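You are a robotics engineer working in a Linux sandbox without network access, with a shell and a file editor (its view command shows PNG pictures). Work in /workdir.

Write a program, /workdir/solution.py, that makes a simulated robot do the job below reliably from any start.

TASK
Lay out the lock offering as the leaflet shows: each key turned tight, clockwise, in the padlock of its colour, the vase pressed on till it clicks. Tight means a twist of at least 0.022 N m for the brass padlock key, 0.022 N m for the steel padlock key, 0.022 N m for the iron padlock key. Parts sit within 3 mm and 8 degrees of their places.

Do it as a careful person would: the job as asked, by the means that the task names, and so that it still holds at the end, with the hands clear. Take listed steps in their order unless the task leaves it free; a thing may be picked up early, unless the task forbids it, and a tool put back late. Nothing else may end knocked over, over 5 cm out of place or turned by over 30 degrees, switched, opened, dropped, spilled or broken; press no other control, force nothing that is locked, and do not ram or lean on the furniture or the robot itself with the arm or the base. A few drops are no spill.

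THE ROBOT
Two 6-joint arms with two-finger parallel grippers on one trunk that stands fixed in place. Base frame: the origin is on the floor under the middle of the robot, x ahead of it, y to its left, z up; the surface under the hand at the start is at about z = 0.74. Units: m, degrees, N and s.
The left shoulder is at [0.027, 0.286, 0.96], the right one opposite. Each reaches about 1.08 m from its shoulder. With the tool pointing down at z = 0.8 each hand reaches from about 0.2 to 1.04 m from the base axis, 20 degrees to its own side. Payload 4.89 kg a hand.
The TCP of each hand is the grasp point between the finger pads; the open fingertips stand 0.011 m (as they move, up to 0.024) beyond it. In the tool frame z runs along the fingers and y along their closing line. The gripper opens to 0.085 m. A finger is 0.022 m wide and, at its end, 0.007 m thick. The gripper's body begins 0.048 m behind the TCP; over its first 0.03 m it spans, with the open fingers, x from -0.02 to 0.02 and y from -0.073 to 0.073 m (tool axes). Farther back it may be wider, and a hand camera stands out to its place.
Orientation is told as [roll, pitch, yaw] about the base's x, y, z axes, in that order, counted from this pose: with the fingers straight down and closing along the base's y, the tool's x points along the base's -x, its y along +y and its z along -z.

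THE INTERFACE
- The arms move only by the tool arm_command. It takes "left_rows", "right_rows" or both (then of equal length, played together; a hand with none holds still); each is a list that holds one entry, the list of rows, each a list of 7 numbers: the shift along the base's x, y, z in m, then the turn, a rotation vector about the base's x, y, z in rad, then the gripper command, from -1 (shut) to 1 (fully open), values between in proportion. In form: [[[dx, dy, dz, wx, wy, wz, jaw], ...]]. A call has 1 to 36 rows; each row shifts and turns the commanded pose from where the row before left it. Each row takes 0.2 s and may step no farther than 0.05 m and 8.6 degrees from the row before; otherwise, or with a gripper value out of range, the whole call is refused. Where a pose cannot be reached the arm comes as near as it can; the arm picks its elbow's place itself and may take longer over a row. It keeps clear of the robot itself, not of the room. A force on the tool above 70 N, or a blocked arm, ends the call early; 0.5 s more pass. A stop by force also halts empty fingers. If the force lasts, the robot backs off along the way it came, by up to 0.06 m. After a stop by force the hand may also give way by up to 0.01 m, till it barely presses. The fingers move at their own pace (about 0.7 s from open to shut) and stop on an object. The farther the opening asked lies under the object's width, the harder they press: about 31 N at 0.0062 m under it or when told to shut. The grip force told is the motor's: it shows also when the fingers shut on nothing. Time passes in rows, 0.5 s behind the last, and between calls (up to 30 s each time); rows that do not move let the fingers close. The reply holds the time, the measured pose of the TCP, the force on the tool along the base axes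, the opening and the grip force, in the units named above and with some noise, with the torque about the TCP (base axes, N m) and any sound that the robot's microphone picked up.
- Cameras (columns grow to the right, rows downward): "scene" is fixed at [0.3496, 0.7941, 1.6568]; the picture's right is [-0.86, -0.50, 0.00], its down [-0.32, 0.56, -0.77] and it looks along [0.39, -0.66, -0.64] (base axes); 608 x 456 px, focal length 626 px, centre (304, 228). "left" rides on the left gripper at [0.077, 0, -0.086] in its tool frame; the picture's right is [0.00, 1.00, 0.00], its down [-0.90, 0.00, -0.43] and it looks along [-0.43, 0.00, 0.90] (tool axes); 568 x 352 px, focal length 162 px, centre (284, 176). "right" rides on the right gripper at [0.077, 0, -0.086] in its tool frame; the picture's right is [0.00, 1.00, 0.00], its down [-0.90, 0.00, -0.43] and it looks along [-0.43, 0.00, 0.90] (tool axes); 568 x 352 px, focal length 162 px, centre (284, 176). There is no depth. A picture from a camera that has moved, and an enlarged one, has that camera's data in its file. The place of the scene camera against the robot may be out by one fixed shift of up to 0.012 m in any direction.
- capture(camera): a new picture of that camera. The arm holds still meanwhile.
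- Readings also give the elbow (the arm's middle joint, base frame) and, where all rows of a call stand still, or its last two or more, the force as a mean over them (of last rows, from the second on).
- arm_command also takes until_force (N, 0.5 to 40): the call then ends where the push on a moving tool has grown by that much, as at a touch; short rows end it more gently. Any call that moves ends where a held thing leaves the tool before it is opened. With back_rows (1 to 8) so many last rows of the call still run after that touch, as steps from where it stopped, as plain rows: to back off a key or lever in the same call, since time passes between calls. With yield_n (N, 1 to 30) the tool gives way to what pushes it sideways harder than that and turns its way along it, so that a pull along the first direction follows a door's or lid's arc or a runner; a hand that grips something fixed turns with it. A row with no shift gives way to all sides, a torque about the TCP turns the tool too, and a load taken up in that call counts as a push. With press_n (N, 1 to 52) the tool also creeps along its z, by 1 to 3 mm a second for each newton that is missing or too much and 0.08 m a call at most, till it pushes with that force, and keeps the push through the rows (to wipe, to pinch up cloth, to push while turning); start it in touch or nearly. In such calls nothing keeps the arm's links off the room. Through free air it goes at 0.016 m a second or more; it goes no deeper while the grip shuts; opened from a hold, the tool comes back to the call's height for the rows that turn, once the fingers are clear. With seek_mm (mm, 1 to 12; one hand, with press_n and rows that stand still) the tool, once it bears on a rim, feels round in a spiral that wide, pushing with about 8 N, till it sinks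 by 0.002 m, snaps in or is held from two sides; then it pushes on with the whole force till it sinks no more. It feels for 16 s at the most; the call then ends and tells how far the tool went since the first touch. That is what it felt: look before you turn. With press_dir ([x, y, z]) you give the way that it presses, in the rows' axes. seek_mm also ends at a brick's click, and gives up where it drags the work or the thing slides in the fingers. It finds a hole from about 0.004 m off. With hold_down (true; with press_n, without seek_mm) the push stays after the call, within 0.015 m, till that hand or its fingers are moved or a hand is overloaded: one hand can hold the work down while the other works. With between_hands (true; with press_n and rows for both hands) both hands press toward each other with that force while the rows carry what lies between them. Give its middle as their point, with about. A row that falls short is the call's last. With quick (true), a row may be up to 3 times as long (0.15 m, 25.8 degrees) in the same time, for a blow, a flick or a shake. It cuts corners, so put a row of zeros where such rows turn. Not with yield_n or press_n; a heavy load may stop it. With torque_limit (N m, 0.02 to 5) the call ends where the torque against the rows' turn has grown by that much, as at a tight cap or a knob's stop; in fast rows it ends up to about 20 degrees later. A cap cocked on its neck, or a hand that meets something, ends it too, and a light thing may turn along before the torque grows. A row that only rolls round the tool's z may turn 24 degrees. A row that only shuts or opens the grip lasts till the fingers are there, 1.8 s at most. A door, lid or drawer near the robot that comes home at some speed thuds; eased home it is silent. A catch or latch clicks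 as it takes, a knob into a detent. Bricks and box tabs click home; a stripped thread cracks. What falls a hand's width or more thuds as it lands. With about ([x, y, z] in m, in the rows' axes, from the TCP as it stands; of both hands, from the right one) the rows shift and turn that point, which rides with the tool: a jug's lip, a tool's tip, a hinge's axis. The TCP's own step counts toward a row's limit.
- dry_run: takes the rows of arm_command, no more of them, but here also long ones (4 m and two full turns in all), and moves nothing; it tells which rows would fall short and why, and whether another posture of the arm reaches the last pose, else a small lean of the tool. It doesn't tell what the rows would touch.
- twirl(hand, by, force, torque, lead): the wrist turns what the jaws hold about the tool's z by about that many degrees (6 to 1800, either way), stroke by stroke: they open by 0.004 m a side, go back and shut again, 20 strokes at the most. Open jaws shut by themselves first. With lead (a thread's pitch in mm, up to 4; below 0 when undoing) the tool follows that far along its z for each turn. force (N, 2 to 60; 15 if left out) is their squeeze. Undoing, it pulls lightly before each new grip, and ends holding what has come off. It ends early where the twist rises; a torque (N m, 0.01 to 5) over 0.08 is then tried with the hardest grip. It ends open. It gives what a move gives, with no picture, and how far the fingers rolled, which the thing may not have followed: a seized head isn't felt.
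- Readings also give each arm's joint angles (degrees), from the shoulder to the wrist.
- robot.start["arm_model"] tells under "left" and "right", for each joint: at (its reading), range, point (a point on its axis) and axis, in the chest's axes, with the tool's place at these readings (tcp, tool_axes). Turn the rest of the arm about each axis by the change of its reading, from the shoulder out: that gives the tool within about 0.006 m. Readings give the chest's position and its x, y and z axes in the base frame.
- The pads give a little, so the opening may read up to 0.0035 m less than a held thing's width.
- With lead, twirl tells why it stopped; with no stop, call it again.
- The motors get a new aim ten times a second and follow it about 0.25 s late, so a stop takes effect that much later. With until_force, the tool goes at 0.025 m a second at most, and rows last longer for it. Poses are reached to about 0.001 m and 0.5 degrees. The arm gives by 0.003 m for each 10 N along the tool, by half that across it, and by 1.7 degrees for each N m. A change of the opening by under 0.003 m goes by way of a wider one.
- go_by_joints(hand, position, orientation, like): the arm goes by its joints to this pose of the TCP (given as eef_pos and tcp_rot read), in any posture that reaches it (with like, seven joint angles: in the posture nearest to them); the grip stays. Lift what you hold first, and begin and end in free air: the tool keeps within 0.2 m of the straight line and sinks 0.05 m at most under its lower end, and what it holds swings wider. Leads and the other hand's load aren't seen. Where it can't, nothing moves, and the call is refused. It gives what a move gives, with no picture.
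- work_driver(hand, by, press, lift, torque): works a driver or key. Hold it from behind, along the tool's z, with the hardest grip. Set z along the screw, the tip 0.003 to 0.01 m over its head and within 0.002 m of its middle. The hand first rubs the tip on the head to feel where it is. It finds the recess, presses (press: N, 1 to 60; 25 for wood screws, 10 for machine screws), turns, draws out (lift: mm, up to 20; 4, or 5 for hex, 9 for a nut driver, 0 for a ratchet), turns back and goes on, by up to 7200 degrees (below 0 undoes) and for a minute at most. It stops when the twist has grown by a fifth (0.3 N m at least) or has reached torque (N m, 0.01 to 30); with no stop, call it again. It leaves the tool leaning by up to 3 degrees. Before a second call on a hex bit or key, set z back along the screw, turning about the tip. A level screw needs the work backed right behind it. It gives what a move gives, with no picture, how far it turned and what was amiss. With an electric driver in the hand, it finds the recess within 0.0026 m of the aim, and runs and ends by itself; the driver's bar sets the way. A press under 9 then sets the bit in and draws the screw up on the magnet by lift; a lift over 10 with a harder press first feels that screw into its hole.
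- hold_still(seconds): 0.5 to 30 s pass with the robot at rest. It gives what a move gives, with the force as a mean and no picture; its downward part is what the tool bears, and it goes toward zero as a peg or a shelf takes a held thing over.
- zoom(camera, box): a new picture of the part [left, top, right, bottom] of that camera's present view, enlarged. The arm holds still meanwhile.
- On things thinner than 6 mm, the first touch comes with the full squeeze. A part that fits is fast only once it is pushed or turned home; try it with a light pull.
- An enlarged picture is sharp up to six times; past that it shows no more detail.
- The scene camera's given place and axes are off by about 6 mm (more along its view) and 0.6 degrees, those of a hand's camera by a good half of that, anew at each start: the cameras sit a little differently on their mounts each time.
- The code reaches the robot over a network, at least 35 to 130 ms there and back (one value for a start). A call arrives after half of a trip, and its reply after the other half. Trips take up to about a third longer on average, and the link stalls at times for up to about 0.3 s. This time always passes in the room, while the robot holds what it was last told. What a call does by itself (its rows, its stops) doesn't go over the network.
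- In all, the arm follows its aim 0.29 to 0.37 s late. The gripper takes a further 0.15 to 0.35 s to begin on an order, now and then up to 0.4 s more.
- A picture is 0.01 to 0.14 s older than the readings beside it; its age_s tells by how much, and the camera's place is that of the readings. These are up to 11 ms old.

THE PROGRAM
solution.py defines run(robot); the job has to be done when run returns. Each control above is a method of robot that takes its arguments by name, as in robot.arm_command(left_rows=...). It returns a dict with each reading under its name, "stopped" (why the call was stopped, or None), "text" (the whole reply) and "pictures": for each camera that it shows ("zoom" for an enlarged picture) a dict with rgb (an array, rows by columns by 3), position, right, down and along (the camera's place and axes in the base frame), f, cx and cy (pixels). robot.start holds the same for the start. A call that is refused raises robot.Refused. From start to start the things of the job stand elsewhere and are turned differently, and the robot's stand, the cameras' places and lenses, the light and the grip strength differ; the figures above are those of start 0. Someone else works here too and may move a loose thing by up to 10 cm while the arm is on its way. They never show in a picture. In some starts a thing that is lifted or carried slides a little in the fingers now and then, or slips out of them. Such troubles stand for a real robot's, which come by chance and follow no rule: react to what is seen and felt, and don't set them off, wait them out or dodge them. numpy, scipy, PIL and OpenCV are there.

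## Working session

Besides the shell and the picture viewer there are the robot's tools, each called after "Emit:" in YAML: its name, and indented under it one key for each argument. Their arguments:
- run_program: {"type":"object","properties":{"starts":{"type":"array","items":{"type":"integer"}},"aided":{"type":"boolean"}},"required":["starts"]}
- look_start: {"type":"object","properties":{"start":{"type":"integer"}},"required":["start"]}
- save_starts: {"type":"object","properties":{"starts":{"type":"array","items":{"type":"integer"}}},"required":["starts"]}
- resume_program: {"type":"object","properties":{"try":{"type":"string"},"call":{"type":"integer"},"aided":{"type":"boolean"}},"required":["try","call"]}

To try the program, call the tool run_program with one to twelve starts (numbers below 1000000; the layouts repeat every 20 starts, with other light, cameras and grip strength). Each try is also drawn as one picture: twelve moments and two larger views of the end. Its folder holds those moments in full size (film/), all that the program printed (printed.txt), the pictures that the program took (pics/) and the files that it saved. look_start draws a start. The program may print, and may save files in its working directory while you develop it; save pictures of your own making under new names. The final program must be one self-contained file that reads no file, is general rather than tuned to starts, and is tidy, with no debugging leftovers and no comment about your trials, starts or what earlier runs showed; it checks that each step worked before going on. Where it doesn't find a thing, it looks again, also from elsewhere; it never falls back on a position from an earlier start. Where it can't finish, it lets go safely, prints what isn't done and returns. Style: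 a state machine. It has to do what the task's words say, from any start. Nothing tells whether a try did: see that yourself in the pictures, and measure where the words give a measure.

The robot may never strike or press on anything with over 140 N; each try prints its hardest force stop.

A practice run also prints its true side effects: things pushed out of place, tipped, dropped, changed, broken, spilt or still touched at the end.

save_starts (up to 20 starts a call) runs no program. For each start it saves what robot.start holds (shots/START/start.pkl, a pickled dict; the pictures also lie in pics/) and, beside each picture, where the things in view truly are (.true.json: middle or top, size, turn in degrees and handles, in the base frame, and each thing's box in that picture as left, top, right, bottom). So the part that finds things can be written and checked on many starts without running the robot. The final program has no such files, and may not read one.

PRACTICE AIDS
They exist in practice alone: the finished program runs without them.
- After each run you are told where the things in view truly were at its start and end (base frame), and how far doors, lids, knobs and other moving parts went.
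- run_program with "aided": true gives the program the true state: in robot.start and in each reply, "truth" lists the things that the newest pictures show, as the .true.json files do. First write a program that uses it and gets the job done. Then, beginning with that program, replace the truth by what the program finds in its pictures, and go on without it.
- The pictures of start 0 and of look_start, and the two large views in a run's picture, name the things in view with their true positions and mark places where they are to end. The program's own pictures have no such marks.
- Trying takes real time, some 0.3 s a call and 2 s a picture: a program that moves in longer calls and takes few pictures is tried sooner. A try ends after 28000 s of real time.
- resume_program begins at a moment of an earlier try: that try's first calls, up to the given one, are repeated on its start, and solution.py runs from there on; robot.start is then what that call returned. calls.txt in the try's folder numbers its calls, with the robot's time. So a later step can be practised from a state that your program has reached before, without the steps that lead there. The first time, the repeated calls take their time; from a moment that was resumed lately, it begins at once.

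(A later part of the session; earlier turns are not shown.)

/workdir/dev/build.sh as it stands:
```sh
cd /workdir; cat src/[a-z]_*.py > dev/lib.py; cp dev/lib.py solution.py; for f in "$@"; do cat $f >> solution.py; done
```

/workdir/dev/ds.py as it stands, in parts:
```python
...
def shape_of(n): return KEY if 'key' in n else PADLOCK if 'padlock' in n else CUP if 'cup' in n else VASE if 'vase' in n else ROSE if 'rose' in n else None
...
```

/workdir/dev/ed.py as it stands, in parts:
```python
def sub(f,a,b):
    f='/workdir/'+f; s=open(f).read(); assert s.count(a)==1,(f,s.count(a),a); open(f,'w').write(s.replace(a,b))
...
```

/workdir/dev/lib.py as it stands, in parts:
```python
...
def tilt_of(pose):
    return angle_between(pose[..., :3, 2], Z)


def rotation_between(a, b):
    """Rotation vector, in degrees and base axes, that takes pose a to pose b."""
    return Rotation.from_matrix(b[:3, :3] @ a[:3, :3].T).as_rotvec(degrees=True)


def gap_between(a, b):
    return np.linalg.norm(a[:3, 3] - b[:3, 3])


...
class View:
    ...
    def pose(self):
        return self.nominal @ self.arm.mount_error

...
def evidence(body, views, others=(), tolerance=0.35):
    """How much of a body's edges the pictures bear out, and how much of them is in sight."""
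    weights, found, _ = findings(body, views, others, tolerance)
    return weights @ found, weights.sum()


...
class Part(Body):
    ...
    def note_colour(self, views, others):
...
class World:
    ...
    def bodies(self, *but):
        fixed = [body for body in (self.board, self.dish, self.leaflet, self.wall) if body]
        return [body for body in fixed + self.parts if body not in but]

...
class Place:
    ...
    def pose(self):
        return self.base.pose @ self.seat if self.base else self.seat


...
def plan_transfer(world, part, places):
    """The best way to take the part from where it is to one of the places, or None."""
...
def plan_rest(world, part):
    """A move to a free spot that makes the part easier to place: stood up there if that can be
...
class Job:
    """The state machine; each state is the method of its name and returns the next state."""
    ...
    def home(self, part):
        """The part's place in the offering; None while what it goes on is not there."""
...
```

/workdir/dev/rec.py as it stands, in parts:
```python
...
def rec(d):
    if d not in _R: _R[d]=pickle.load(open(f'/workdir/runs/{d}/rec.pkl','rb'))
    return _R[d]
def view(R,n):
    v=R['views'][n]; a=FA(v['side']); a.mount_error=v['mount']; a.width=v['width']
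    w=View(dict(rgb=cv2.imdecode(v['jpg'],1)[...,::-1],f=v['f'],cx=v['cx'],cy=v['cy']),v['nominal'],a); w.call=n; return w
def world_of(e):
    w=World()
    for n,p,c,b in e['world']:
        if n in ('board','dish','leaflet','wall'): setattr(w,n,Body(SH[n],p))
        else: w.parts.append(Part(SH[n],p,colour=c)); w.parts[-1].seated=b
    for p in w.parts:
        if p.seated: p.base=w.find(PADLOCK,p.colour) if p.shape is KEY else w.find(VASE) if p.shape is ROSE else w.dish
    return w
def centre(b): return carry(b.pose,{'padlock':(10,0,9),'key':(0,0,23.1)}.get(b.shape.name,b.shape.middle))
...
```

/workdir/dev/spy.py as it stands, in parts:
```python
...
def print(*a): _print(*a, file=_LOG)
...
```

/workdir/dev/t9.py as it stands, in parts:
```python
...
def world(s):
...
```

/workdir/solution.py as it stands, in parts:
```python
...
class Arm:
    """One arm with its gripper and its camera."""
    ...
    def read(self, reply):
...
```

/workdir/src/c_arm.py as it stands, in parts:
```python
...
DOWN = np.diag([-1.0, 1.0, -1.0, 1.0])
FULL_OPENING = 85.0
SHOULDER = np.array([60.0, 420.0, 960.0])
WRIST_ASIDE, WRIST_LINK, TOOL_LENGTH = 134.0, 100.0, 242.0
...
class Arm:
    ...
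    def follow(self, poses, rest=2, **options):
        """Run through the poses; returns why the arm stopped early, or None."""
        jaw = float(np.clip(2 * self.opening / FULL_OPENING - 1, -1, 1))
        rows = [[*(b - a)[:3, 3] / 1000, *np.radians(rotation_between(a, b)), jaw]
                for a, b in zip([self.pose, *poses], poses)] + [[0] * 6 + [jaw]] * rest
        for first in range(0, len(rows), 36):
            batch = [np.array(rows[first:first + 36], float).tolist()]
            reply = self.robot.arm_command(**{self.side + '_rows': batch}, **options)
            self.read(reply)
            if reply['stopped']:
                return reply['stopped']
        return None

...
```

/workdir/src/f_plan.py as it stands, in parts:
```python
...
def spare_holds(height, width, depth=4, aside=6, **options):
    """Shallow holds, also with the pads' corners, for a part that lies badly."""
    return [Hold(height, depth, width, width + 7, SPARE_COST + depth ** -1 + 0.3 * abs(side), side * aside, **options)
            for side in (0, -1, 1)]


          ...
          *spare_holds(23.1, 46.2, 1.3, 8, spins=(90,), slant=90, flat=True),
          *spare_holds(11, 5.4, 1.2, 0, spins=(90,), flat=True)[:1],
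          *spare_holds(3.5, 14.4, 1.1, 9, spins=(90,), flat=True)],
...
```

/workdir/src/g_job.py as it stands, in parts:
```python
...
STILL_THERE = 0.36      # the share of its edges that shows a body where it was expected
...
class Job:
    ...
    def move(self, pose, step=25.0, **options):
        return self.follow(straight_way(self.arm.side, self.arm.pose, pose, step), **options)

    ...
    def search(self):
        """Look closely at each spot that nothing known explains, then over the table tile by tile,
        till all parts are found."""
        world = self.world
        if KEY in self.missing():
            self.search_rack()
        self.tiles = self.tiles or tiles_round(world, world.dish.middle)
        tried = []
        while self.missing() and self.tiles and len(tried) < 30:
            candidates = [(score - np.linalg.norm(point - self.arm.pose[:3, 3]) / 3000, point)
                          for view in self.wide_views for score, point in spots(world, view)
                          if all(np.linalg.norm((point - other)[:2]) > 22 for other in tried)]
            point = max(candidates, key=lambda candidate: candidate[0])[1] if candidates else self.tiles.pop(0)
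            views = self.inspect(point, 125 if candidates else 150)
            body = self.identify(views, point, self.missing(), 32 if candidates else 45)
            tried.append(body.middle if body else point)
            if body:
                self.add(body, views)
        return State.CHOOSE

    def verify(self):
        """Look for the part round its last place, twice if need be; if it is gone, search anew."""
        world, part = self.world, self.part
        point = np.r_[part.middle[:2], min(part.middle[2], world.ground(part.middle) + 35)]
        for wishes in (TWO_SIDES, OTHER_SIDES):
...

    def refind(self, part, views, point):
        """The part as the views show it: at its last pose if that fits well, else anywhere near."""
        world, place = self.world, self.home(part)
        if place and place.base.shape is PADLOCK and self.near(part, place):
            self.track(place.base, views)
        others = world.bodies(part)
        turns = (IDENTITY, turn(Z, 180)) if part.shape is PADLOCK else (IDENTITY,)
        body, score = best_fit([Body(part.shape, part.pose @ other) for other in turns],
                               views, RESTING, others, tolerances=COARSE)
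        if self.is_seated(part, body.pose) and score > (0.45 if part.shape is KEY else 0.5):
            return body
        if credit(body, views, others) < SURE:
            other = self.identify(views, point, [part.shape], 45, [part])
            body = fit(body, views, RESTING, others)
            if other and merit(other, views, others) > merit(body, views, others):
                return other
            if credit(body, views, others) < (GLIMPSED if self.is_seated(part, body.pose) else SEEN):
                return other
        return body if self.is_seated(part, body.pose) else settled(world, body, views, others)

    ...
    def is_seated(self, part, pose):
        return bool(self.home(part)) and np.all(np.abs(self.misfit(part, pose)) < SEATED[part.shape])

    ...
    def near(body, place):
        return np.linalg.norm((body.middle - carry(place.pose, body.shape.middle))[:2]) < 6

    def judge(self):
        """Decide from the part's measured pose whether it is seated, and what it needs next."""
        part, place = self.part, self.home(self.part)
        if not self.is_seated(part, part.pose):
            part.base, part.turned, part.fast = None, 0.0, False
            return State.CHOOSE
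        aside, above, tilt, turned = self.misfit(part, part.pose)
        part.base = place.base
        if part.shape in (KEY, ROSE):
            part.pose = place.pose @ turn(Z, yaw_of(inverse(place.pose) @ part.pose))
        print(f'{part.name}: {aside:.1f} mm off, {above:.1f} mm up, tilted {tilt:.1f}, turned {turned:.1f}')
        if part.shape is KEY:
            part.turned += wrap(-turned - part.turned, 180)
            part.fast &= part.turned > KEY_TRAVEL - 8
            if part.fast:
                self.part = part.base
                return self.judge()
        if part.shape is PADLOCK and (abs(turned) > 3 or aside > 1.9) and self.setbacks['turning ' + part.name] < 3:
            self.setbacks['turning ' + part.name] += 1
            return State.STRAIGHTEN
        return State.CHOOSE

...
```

View /workdir/v/m1.png

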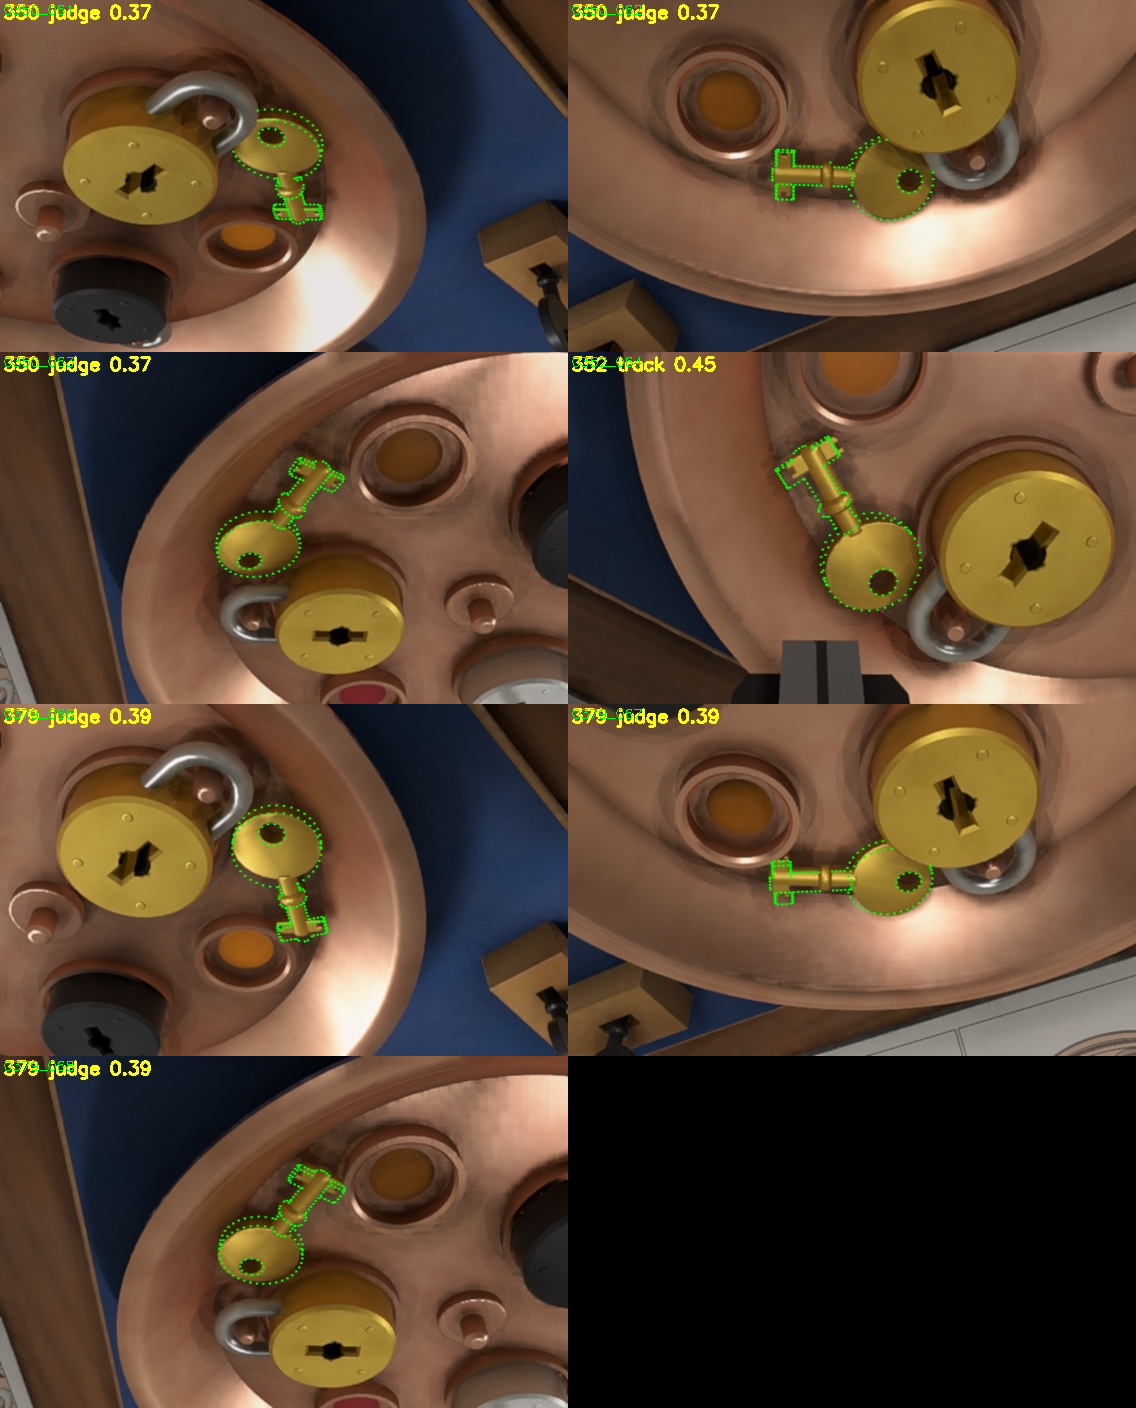

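```bash
cd /workdir; awk '/== prepare #217/,/== verify #2[5-9]/' runs/026_start131/log.txt | cut -c1-220; grep -A14 "== search #" runs/026_start131/log.txt | grep -E "^    key" | cut -c1-250 | head -20
```

```text
== prepare #217 t=475 brass key
   plan left cost 1.0 hold 34.0,9,0.0,4 lean 1 swing 0 to (737.8,117.4,772.3) yaw 0.9 tilt 1.7 cpu 0.1
== pick #217 t=475 brass key
   track key True 0.77 d [-0.7 -0.   0. ] -1.0 err [ 0.3  0.4 -0.4] [bra
    (783.3,-76.9,834.9) yaw 90.3 tilt 1.0  err [-0.1  1.  -1. ] [brass padlock key yaw -90.0 tilt 1] w 3.9
   TRUTH brass padlock key [0.783, -0.078, 0.859] y-90.0 t1 -> [0.751, -0.071, 0.756] y-19.0 t88
   TRUTH iron padlock key [0.783, -0.032, 0.775] y-90.0 t0 -> [0.785, -0.009, 0.767] y87.0 t118
   CHAOS drop brass key at row 0 of 12 (772.7,-28.0,886.6) yaw -111.9 tilt 179.3
brass key, bring: it slipped out of the fingers
== recover #230 t=508 brass key
== verify #231 t=509 brass key
   recognise [773. -28. 800.] None 0.00
   recognise [773. -28. 800.] key 0.34
   recognise [784. -10. 766.] key 0.41
   judge 0.55
    (783.6,-29.6,777.1) yaw 86.8 tilt 117.7  err [-0.4 -0.2 -0.6] [iron padlock key yaw 87.0 tilt 118] w 84.7
== prepare #247 t=551 iron key
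   plan left cost -4.0 hold 0,0,0.0,0 lean 0 swing 0 to (803.4,-9.8,777.1) yaw 86.8 tilt 117.7 cpu 12.5
== drag #247 t=551 iron key
   track key True 0.60 d [-0.5  0.1 -0. ] -1.0 err [-0.6 -0.1 -0.6] [iro
   #257 stop=stopped in row 7 (left hand): the force on the tool changed by as much as w heard=None F=[0.3, -0.1, 0.3] M=[0.01, 0.0, 0.0] z=0.7973 w=0.0001
   TRUTH iron padlock key [0.785, -0.009, 0.767] y87.0 t117 -> [0.811, 0.006, 0.753] y69.0 t94
== verify #259 t=594 iron key
    key (784.0,-122.9,751.8) yaw 90.2 tilt 0.9  err [-0.4 -0.7 -0.1] [steel padlock key yaw -90.0 tilt 0] [[114.0, 94.0, 83.0], [109.0, 94.0, 80.0]]
    key (784.4,-76.5,751.5) yaw 91.4 tilt 1.5  err [ 0.8  0.4 -0.4] [brass padlock key yaw -90.0 tilt 0] [[125.0, 83.0, 30.0], [140.0, 94.0, 41.0]]
    key (783.7,-32.4,751.5) yaw 89.3 tilt 1.0  err [ 0.4 -0.3 -0.4] [iron padlock key yaw -90.0 tilt 0] [[52.0, 46.0, 35.0], [60.0, 53.0, 47.0]]
    key (760.7,-110.9,754.1) yaw 17.5 tilt 94.0  err [ 0.8  0.1 -0.5] [steel padlock key yaw -163.0 tilt 94] [[114.0, 94.0, 83.0], [109.0, 94.0, 80.0], [85.0, 71.0, 65.0], [46.0, 54.0, 65.0], [97.0, 81.0, 83.0], [65.0, 73.0, 87.0], [61.0, 64.0, 79.0]
    key (783.7,-32.4,751.5) yaw 89.3 tilt 1.0  err [32.4 38.7 18.6] [brass padlock key yaw -18.0 tilt 88] [[52.0, 46.0, 35.0], [60.0, 53.0, 47.0]]
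    key (757.7,-49.4,755.3) yaw 166.4 tilt 88.0  err [-0.7 -0.2  0.1] [brass padlock key yaw -18.0 tilt 88] [[159.0, 128.0, 56.0], [189.0, 150.0, 54.0], [155.0, 123.0, 40.0], [193.0, 154.0, 59.0], [144.0, 107.0, 45.0]]
    key (763.7,-134.6,754.4) yaw 27.2 tilt 94.5  err [-0.3 -0.4 -0.4] [steel padlock key yaw -152.0 tilt 94] [[114.0, 94.0, 83.0], [109.0, 94.0, 80.0], [85.0, 71.0, 65.0], [46.0, 54.0, 65.0], [97.0, 81.0, 83.0], [65.0, 73.0, 87.0], [61.0, 64.0, 79.0]
    key (856.1,-3.3,742.4) yaw 84.2 tilt 76.2  err [-1.1 -0.4 -0.2] [iron padlock key yaw 83.0 tilt 76] [[52.0, 46.0, 35.0], [60.0, 53.0, 47.0], [43.0, 36.0, 32.0], [37.0, 33.0, 27.0], [37.0, 36.0, 33.0], [41.0, 38.0, 33.0], [42.0, 40.0, 36.0]]
    key (801.3,-112.8,761.3) yaw -96.1 tilt 115.0  err [-0.   0.1 -0.5] [brass padlock key yaw 80.0 tilt 115] [[142.0, 108.0, 35.0], [155.0, 121.0, 40.0], [146.0, 113.0, 37.0], [123.0, 92.0, 33.0], [159.0, 127.0, 43.0]]
```

```bash
cd /workdir; awk '/== prepare #367/,/== prepare #450/' runs/026_start120/log.txt | cut -c1-220; grep -A14 "== search #" runs/026_start120/log.txt | grep -E "^    key" | cut -c1-250 | head -20
```

```text
== prepare #367 t=694 brass key
   plan right cost 1.0 hold 34.0,12,0.0,24.6 lean 16 swing 0 to (881.6,-34.9,771.8) yaw 1.0 tilt 0.6 cpu 0.0
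== pick #367 t=694 brass key
   track key True 0.74 d [-0.1 -0.5 -0. ] 5.6 err [ 0.1 -0.4 -0.2] [bra
    (927.3,-230.2,836.0) yaw 96.1 tilt 1.3  err [ 0.8 -0.4 -0.9] [brass padlock key yaw -84.0 tilt 1] w 24.9
   TRUTH brass padlock key [0.926, -0.23, 0.86] y-84.0 t1 -> [0.892, -0.215, 0.753] y-7.0 t94
   TRUTH iron padlock key [0.927, -0.185, 0.775] y-90.0 t0 -> [0.928, -0.16, 0.766] y88.0 t115
   CHAOS drop brass key at row 2 of 11 (903.4,-144.0,885.3) yaw 39.7 tilt 168.2
brass key, bring: it slipped out of the fingers
== recover #387 t=731 brass key
== verify #388 t=733 brass key
   recognise [ 905. -143.  784.] key 0.33
   recognise [ 928. -161.  766.] key 0.36
   judge 0.57
    (927.3,-181.3,776.1) yaw -93.2 tilt 116.0  err [ 0.  -0.6 -0. ] [iron padlock key yaw 88.0 tilt 115] w 85.2
== prepare #398 t=757 iron key
   plan right cost -3.9 hold 0,0,0.0,0 lean 12 swing 0 to (947.1,-161.5,776.1) yaw -93.2 tilt 116.0 cpu 11.2
== drag #398 t=757 iron key
   track key True 0.62 d [ 0. -0.  0.] 0.0 err [ 0.  -0.6 -0. ] [iro
   #413 stop=stopped in row 7 (right hand): the force on the tool changed by as much as  heard=None F=[-0.2, 0.8, 1.5] M=[0.0, -0.01, -0.03] z=0.7991 w=0.0002
   TRUTH iron padlock key [0.928, -0.16, 0.766] y88.0 t115 -> [0.953, -0.151, 0.753] y53.0 t94
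== verify #415 t=806 iron key
   recognise [ 948. -141.  766.] key 0.42
   recognise [ 953. -151.  752.] key 0.47
   judge 0.56
    (971.0,-165.0,754.1) yaw 53.0 tilt 94.0  err [-0.4 -0.2 -0.5] [iron padlock key yaw 53.0 tilt 94] w 84.7
== prepare #425 t=828 iron key
   plan right cost -4.3 hold 0,0,0.0,0 lean 25 swing 0 to (999.0,-165.0,754.1) yaw 53.0 tilt 94.0 cpu 10.9
== drag #425 t=828 iron key
   track key True 0.62 d [-0.1  0.1  0. ] 0.2 err [-0.6 -0.1 -0.5] [iro
   #438 stop=stopped in row 8 (right hand): the force on the tool changed by as much as  heard=None F=[-0.4, 0.0, 0.3] M=[0.02, 0.06, -0.02] z=0.7806 w=0.0
== verify #440 t=871 iron key
   recognise [ 980. -151.  753.] key 0.43
   recognise [ 952. -151.  752.] key 0.47
   judge 0.56
    (970.7,-165.4,754.1) yaw 52.0 tilt 94.0  err [-0.4 -0.2 -0.5] [iron padlock key yaw 52.0 tilt 94] w 85.3
== prepare #450 t=893 iron key
    key (927.5,-275.3,751.7) yaw 90.1 tilt 1.0  err [ 0.1 -0.3 -0.2] [steel padlock key yaw -90.0 tilt 0] [[145.0, 122.0, 103.0], [120.0, 99.0, 89.0]]
    key (927.6,-229.7,751.7) yaw 90.5 tilt 1.3  err [ 0.2  0.1 -0.2] [brass padlock key yaw -90.0 tilt 0] [[157.0, 103.0, 40.0], [147.0, 96.0, 35.0]]
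    key (927.9,-184.6,751.6) yaw 89.7 tilt 1.9  err [ 0.2  0.1 -0.3] [iron padlock key yaw -90.0 tilt 0] [[64.0, 55.0, 46.0], [62.0, 52.0, 46.0]]
```

```bash
cd /workdir/dev; cat > /tmp/e1.py <<'EOF'
from ed import *
sub('src/c_arm.py', '''        rows = [[*(b - a)[:3, 3] / 1000, *np.radians(rotation_between(a, b)), jaw]
                for a, b in zip([self.pose, *poses], poses)] + [[0] * 6 + [jaw]] * rest
''', '''        rows = []
        for a, b in zip([self.pose, *poses], poses):
            step, swing = (b - a)[:3, 3], rotation_between(a, b)
            count = 1 + int(max(np.linalg.norm(step) / ROW_STEP, np.linalg.norm(swing) / ROW_SWING))
            rows += [[*step / 1000 / count, *np.radians(swing) / count, jaw]] * count
        rows += [[0] * 6 + [jaw]] * rest
''')
sub('src/c_arm.py', '''FULL_OPENING = 85.0
''', '''FULL_OPENING, ROW_STEP, ROW_SWING = 85.0, 49.0, 8.5
''')
sub('src/g_job.py', '''            if body:
                world.move(part, body.pose)
                part.note_colour(views, world.bodies(part))
                return self.judge()
''', '''            if body:
                strayed = gap_between(body.pose, part.pose) > 15
                world.move(part, body.pose)
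                part.note_colour(views, world.bodies(part))
                if strayed:
                    self.doubt_others(views)
                return self.judge()
''')
sub('src/g_job.py', '''    def refind(self, part, views, point):
''', '''    def doubt_others(self, views):
        """Note the other parts that the views should show and do not; they may have been hit."""
        for other in self.world.parts:
            found, total = evidence(other, views, self.world.bodies(other), 0.8)
            if other is not self.part and total > 30 and found < STILL_THERE * total:
                self.doubted.append(other)

    def refind(self, part, views, point):
''')
sub('src/g_job.py', '''        if not self.is_seated(part, part.pose):
            part.base, part.turned, part.fast = None, 0.0, False
''', '''        locked_in = place and part.turned > 20 and self.near(part, place)
        if not locked_in and not self.is_seated(part, part.pose):
            part.base, part.turned, part.fast = None, 0.0, False
''')
sub('src/f_plan.py', "*spare_holds(11, 5.4, 1.2, 0, spins=(90,), flat=True)[:1],", "*spare_holds(11, 5.4, 1.2, 0, spins=(60, 75, 90, 105, 120), flat=True)[:1],")
EOF
python3 /tmp/e1.py 2>&1 || (cd /workdir/dev && PYTHONPATH=$PYTHONPATH:. python3 /tmp/e1.py); cd ..; sh dev/build.sh; cat dev/rec.py | head -40; cat dev/r5.py
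```

```text
Traceback (most recent call last):
  File "/tmp/e1.py", line 1, in <module>
    from ed import *
ModuleNotFoundError: No module named 'ed'
# recorded runs: views and worlds
import sys,glob,pickle; sys.path.insert(0,'/workdir/dev')
from ds import *
cv2.setNumThreads(1)
SH={s.name:s for s in (BOARD,DISH,LEAFLET,WALL,KEY,PADLOCK,CUP,VASE,ROSE)}
_R={}
def rec(d):
    if d not in _R: _R[d]=pickle.load(open(f'/workdir/runs/{d}/rec.pkl','rb'))
    return _R[d]
def view(R,n):
    v=R['views'][n]; a=FA(v['side']); a.mount_error=v['mount']; a.width=v['width']
    w=View(dict(rgb=cv2.imdecode(v['jpg'],1)[...,::-1],f=v['f'],cx=v['cx'],cy=v['cy']),v['nominal'],a); w.call=n; return w
def world_of(e):
    w=World()
    for n,p,c,b in e['world']:
        if n in ('board','dish','leaflet','wall'): setattr(w,n,Body(SH[n],p))
        else: w.parts.append(Part(SH[n],p,colour=c)); w.parts[-1].seated=b
    for p in w.parts:
        if p.seated: p.base=w.find(PADLOCK,p.colour) if p.shape is KEY else w.find(VASE) if p.shape is ROSE else w.dish
    return w
def centre(b): return carry(b.pose,{'padlock':(10,0,9),'key':(0,0,23.1)}.get(b.shape.name,b.shape.middle))
def unknown(e,w,slack=6):
    """true parts that the world does not have"""
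    return {n:t for n,t in e['truth'].items() if shape_of(n) and not any(p.shape is shape_of(n) and np.linalg.norm(centre(p)-1e3*np.array(t['centre']))<slack for p in w.parts)}
# offline planner on the fallen poses that r3.py recognised
from rec import *
import time
from multiprocessing import Pool
def job(a):
    (d,i,n,k),o=a; e=rec(d)['events'][i]; w=world_of(e); sh=shape_of(n); J=Job.__new__(Job); J.world=w
    w.parts=[p for p in w.parts if not (p.shape is sh and min(np.linalg.norm(centre(p)-1e3*np.array(u['centre'])) for m,u in e['truth'].items() if shape_of(m) is sh)>6)]
    for q in w.parts: q.fast=True
    p=Part(sh,o[2],colour=n.split()[0] if sh in (KEY,CUP,PADLOCK) else ''); w.parts.append(p); h=J.home(p)
    s=f'{d[9:]}:{i} {n[-12:]} t{tilt_of(p.pose):.0f} R{w.dish_distance(p.middle):.0f} z{p.middle[2]-740:.0f}:'; t0=time.time()
    for it in range(4):
        dd=h and plan_transfer(w,p,[h]); tip=tilt_of(p.pose)>45 and sh is not ROSE
        pl=(plan_rest(w,p) if tip or not dd or dd.hold.cost>4 else None) or dd or plan_drag(w,p)
        if not pl: s+=' NONE'; break
        if pl.hold is FINGERTIP: s+=f' drag {pl.side[0]}{pl.cost:.1f} {180-tilt_of(p.pose@pl.grasp):.0f} {(pl.place.pose-p.pose)[:2,3].round()}'; p.pose=pl.place.pose; continue
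        r=plan_release(w,p,pl,pl.grasp,[pl.place])
        s+=f" {pl.side[0]}{pl.cost:.1f}{'' if pl is dd else '*'}({pl.hold.height:g},{pl.hold.depth:g},{pl.hold.aside:g},{pl.hold.width:g},{pl.hold.slant:g}){180-tilt_of(p.pose@pl.grasp):.0f}/{180-tilt_of(pl.place.pose@r.grasp):.0f}>{tilt_of(pl.place.pose):.0f}"
        p.pose=pl.place.pose
        if pl is dd or tilt_of(p.pose)<1: break
    return s+f' {time.time()-t0:.0f}s'
if __name__=='__main__':
    C,O=pickle.load(open('found.pkl','rb')); L=[]; seen=set()
    for c,o in zip(C,O):
        key=(c[0],*np.round(o[2][:2,3]/15)) if o[0] else None
        if o[0] and key not in seen and (len(sys.argv)<2 or sys.argv[1] in c[2]): seen.add(key); L.append((c,o))
    for s in Pool(2).imap(job,L): print(s,flush=True)
```

```bash
cd /workdir/dev; cat > r6.py <<'EOF'
# false doubts of other parts in judge views
from rec import *
import collections
out=collections.defaultdict(list)
for d in ['025_start101','025_start104','025_start113','026_start131','026_start120']:
    R=rec(d)
    for e in R['events']:
        if e['kind']!='judge': continue
        w=world_of(e); vs=[view(R,n) for n in e['views']]
        for o in w.parts:
            if gap_between(o.pose,e['body'][1])<3: continue
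            f,t=evidence(o,vs,w.bodies(o),0.8)
            if t>30:
                err=min(np.linalg.norm(centre(o)-1e3*np.array(u['centre'])) for m,u in e['truth'].items() if shape_of(m) is o.shape)
                out[o.shape.name,err<5].append(f/t)
for k,v in sorted(out.items()): print(k,len(v),np.percentile(v,[0,2,10,50,90,100]).round(2))
EOF
OMP_NUM_THREADS=1 python3 r6.py
cat > r7.py <<'EOF'
from rec import *
import time
d,call=sys.argv[1],int(sys.argv[2]); R=rec(d)
e=[e for e in R['events'] if e['kind']=='judge' and e['views'][-1]<=call][-1]; w=world_of(e); J=Job.__new__(Job); J.world=w
p=min(w.parts,key=lambda p:gap_between(p.pose,e['body'][1])); p.base=None
for q in w.parts: q.fast=q is not p
t0=time.time(); h=J.home(p)
for name,pl in (('direct',h and plan_transfer(w,p,[h])),('rest',plan_rest(w,p))):
    print(name, pl and (pl.side,round(pl.cost,1),pl.hold,180-tilt_of(p.pose@pl.grasp)),time.time()-t0)
EOF
OMP_NUM_THREADS=1 python3 r7.py 026_start122 350;OMP_NUM_THREADS=1 python3 r7.py 026_start122 379; OMP_NUM_THREADS=1 python3 r7.py 026_start122 840
```

```text
('cup', np.True_) 46 [0.61 0.63 0.67 0.74 0.81 0.91]
('key', np.False_) 15 [0.09 0.09 0.12 0.16 0.25 0.31]
('key', np.True_) 158 [0.38 0.41 0.52 0.67 0.73 0.79]
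('padlock', np.True_) 223 [0.68 0.71 0.75 0.79 0.82 0.87]
('rose', np.True_) 20 [0.19 0.23 0.32 0.88 0.91 0.95]
('vase', np.True_) 6 [0.56 0.56 0.56 0.6  0.62 0.62]
direct None 13.680788516998291
rest None 13.680814743041992
direct None 13.51813268661499
rest None 13.518154382705688
direct None 13.07181978225708
rest None 13.071844100952148
```

```bash
cd /workdir
sh dev/build.sh dev/spy.py; python3 -c "import ast;ast.parse(open('solution.py').read())"
```

```text
(no output)
```

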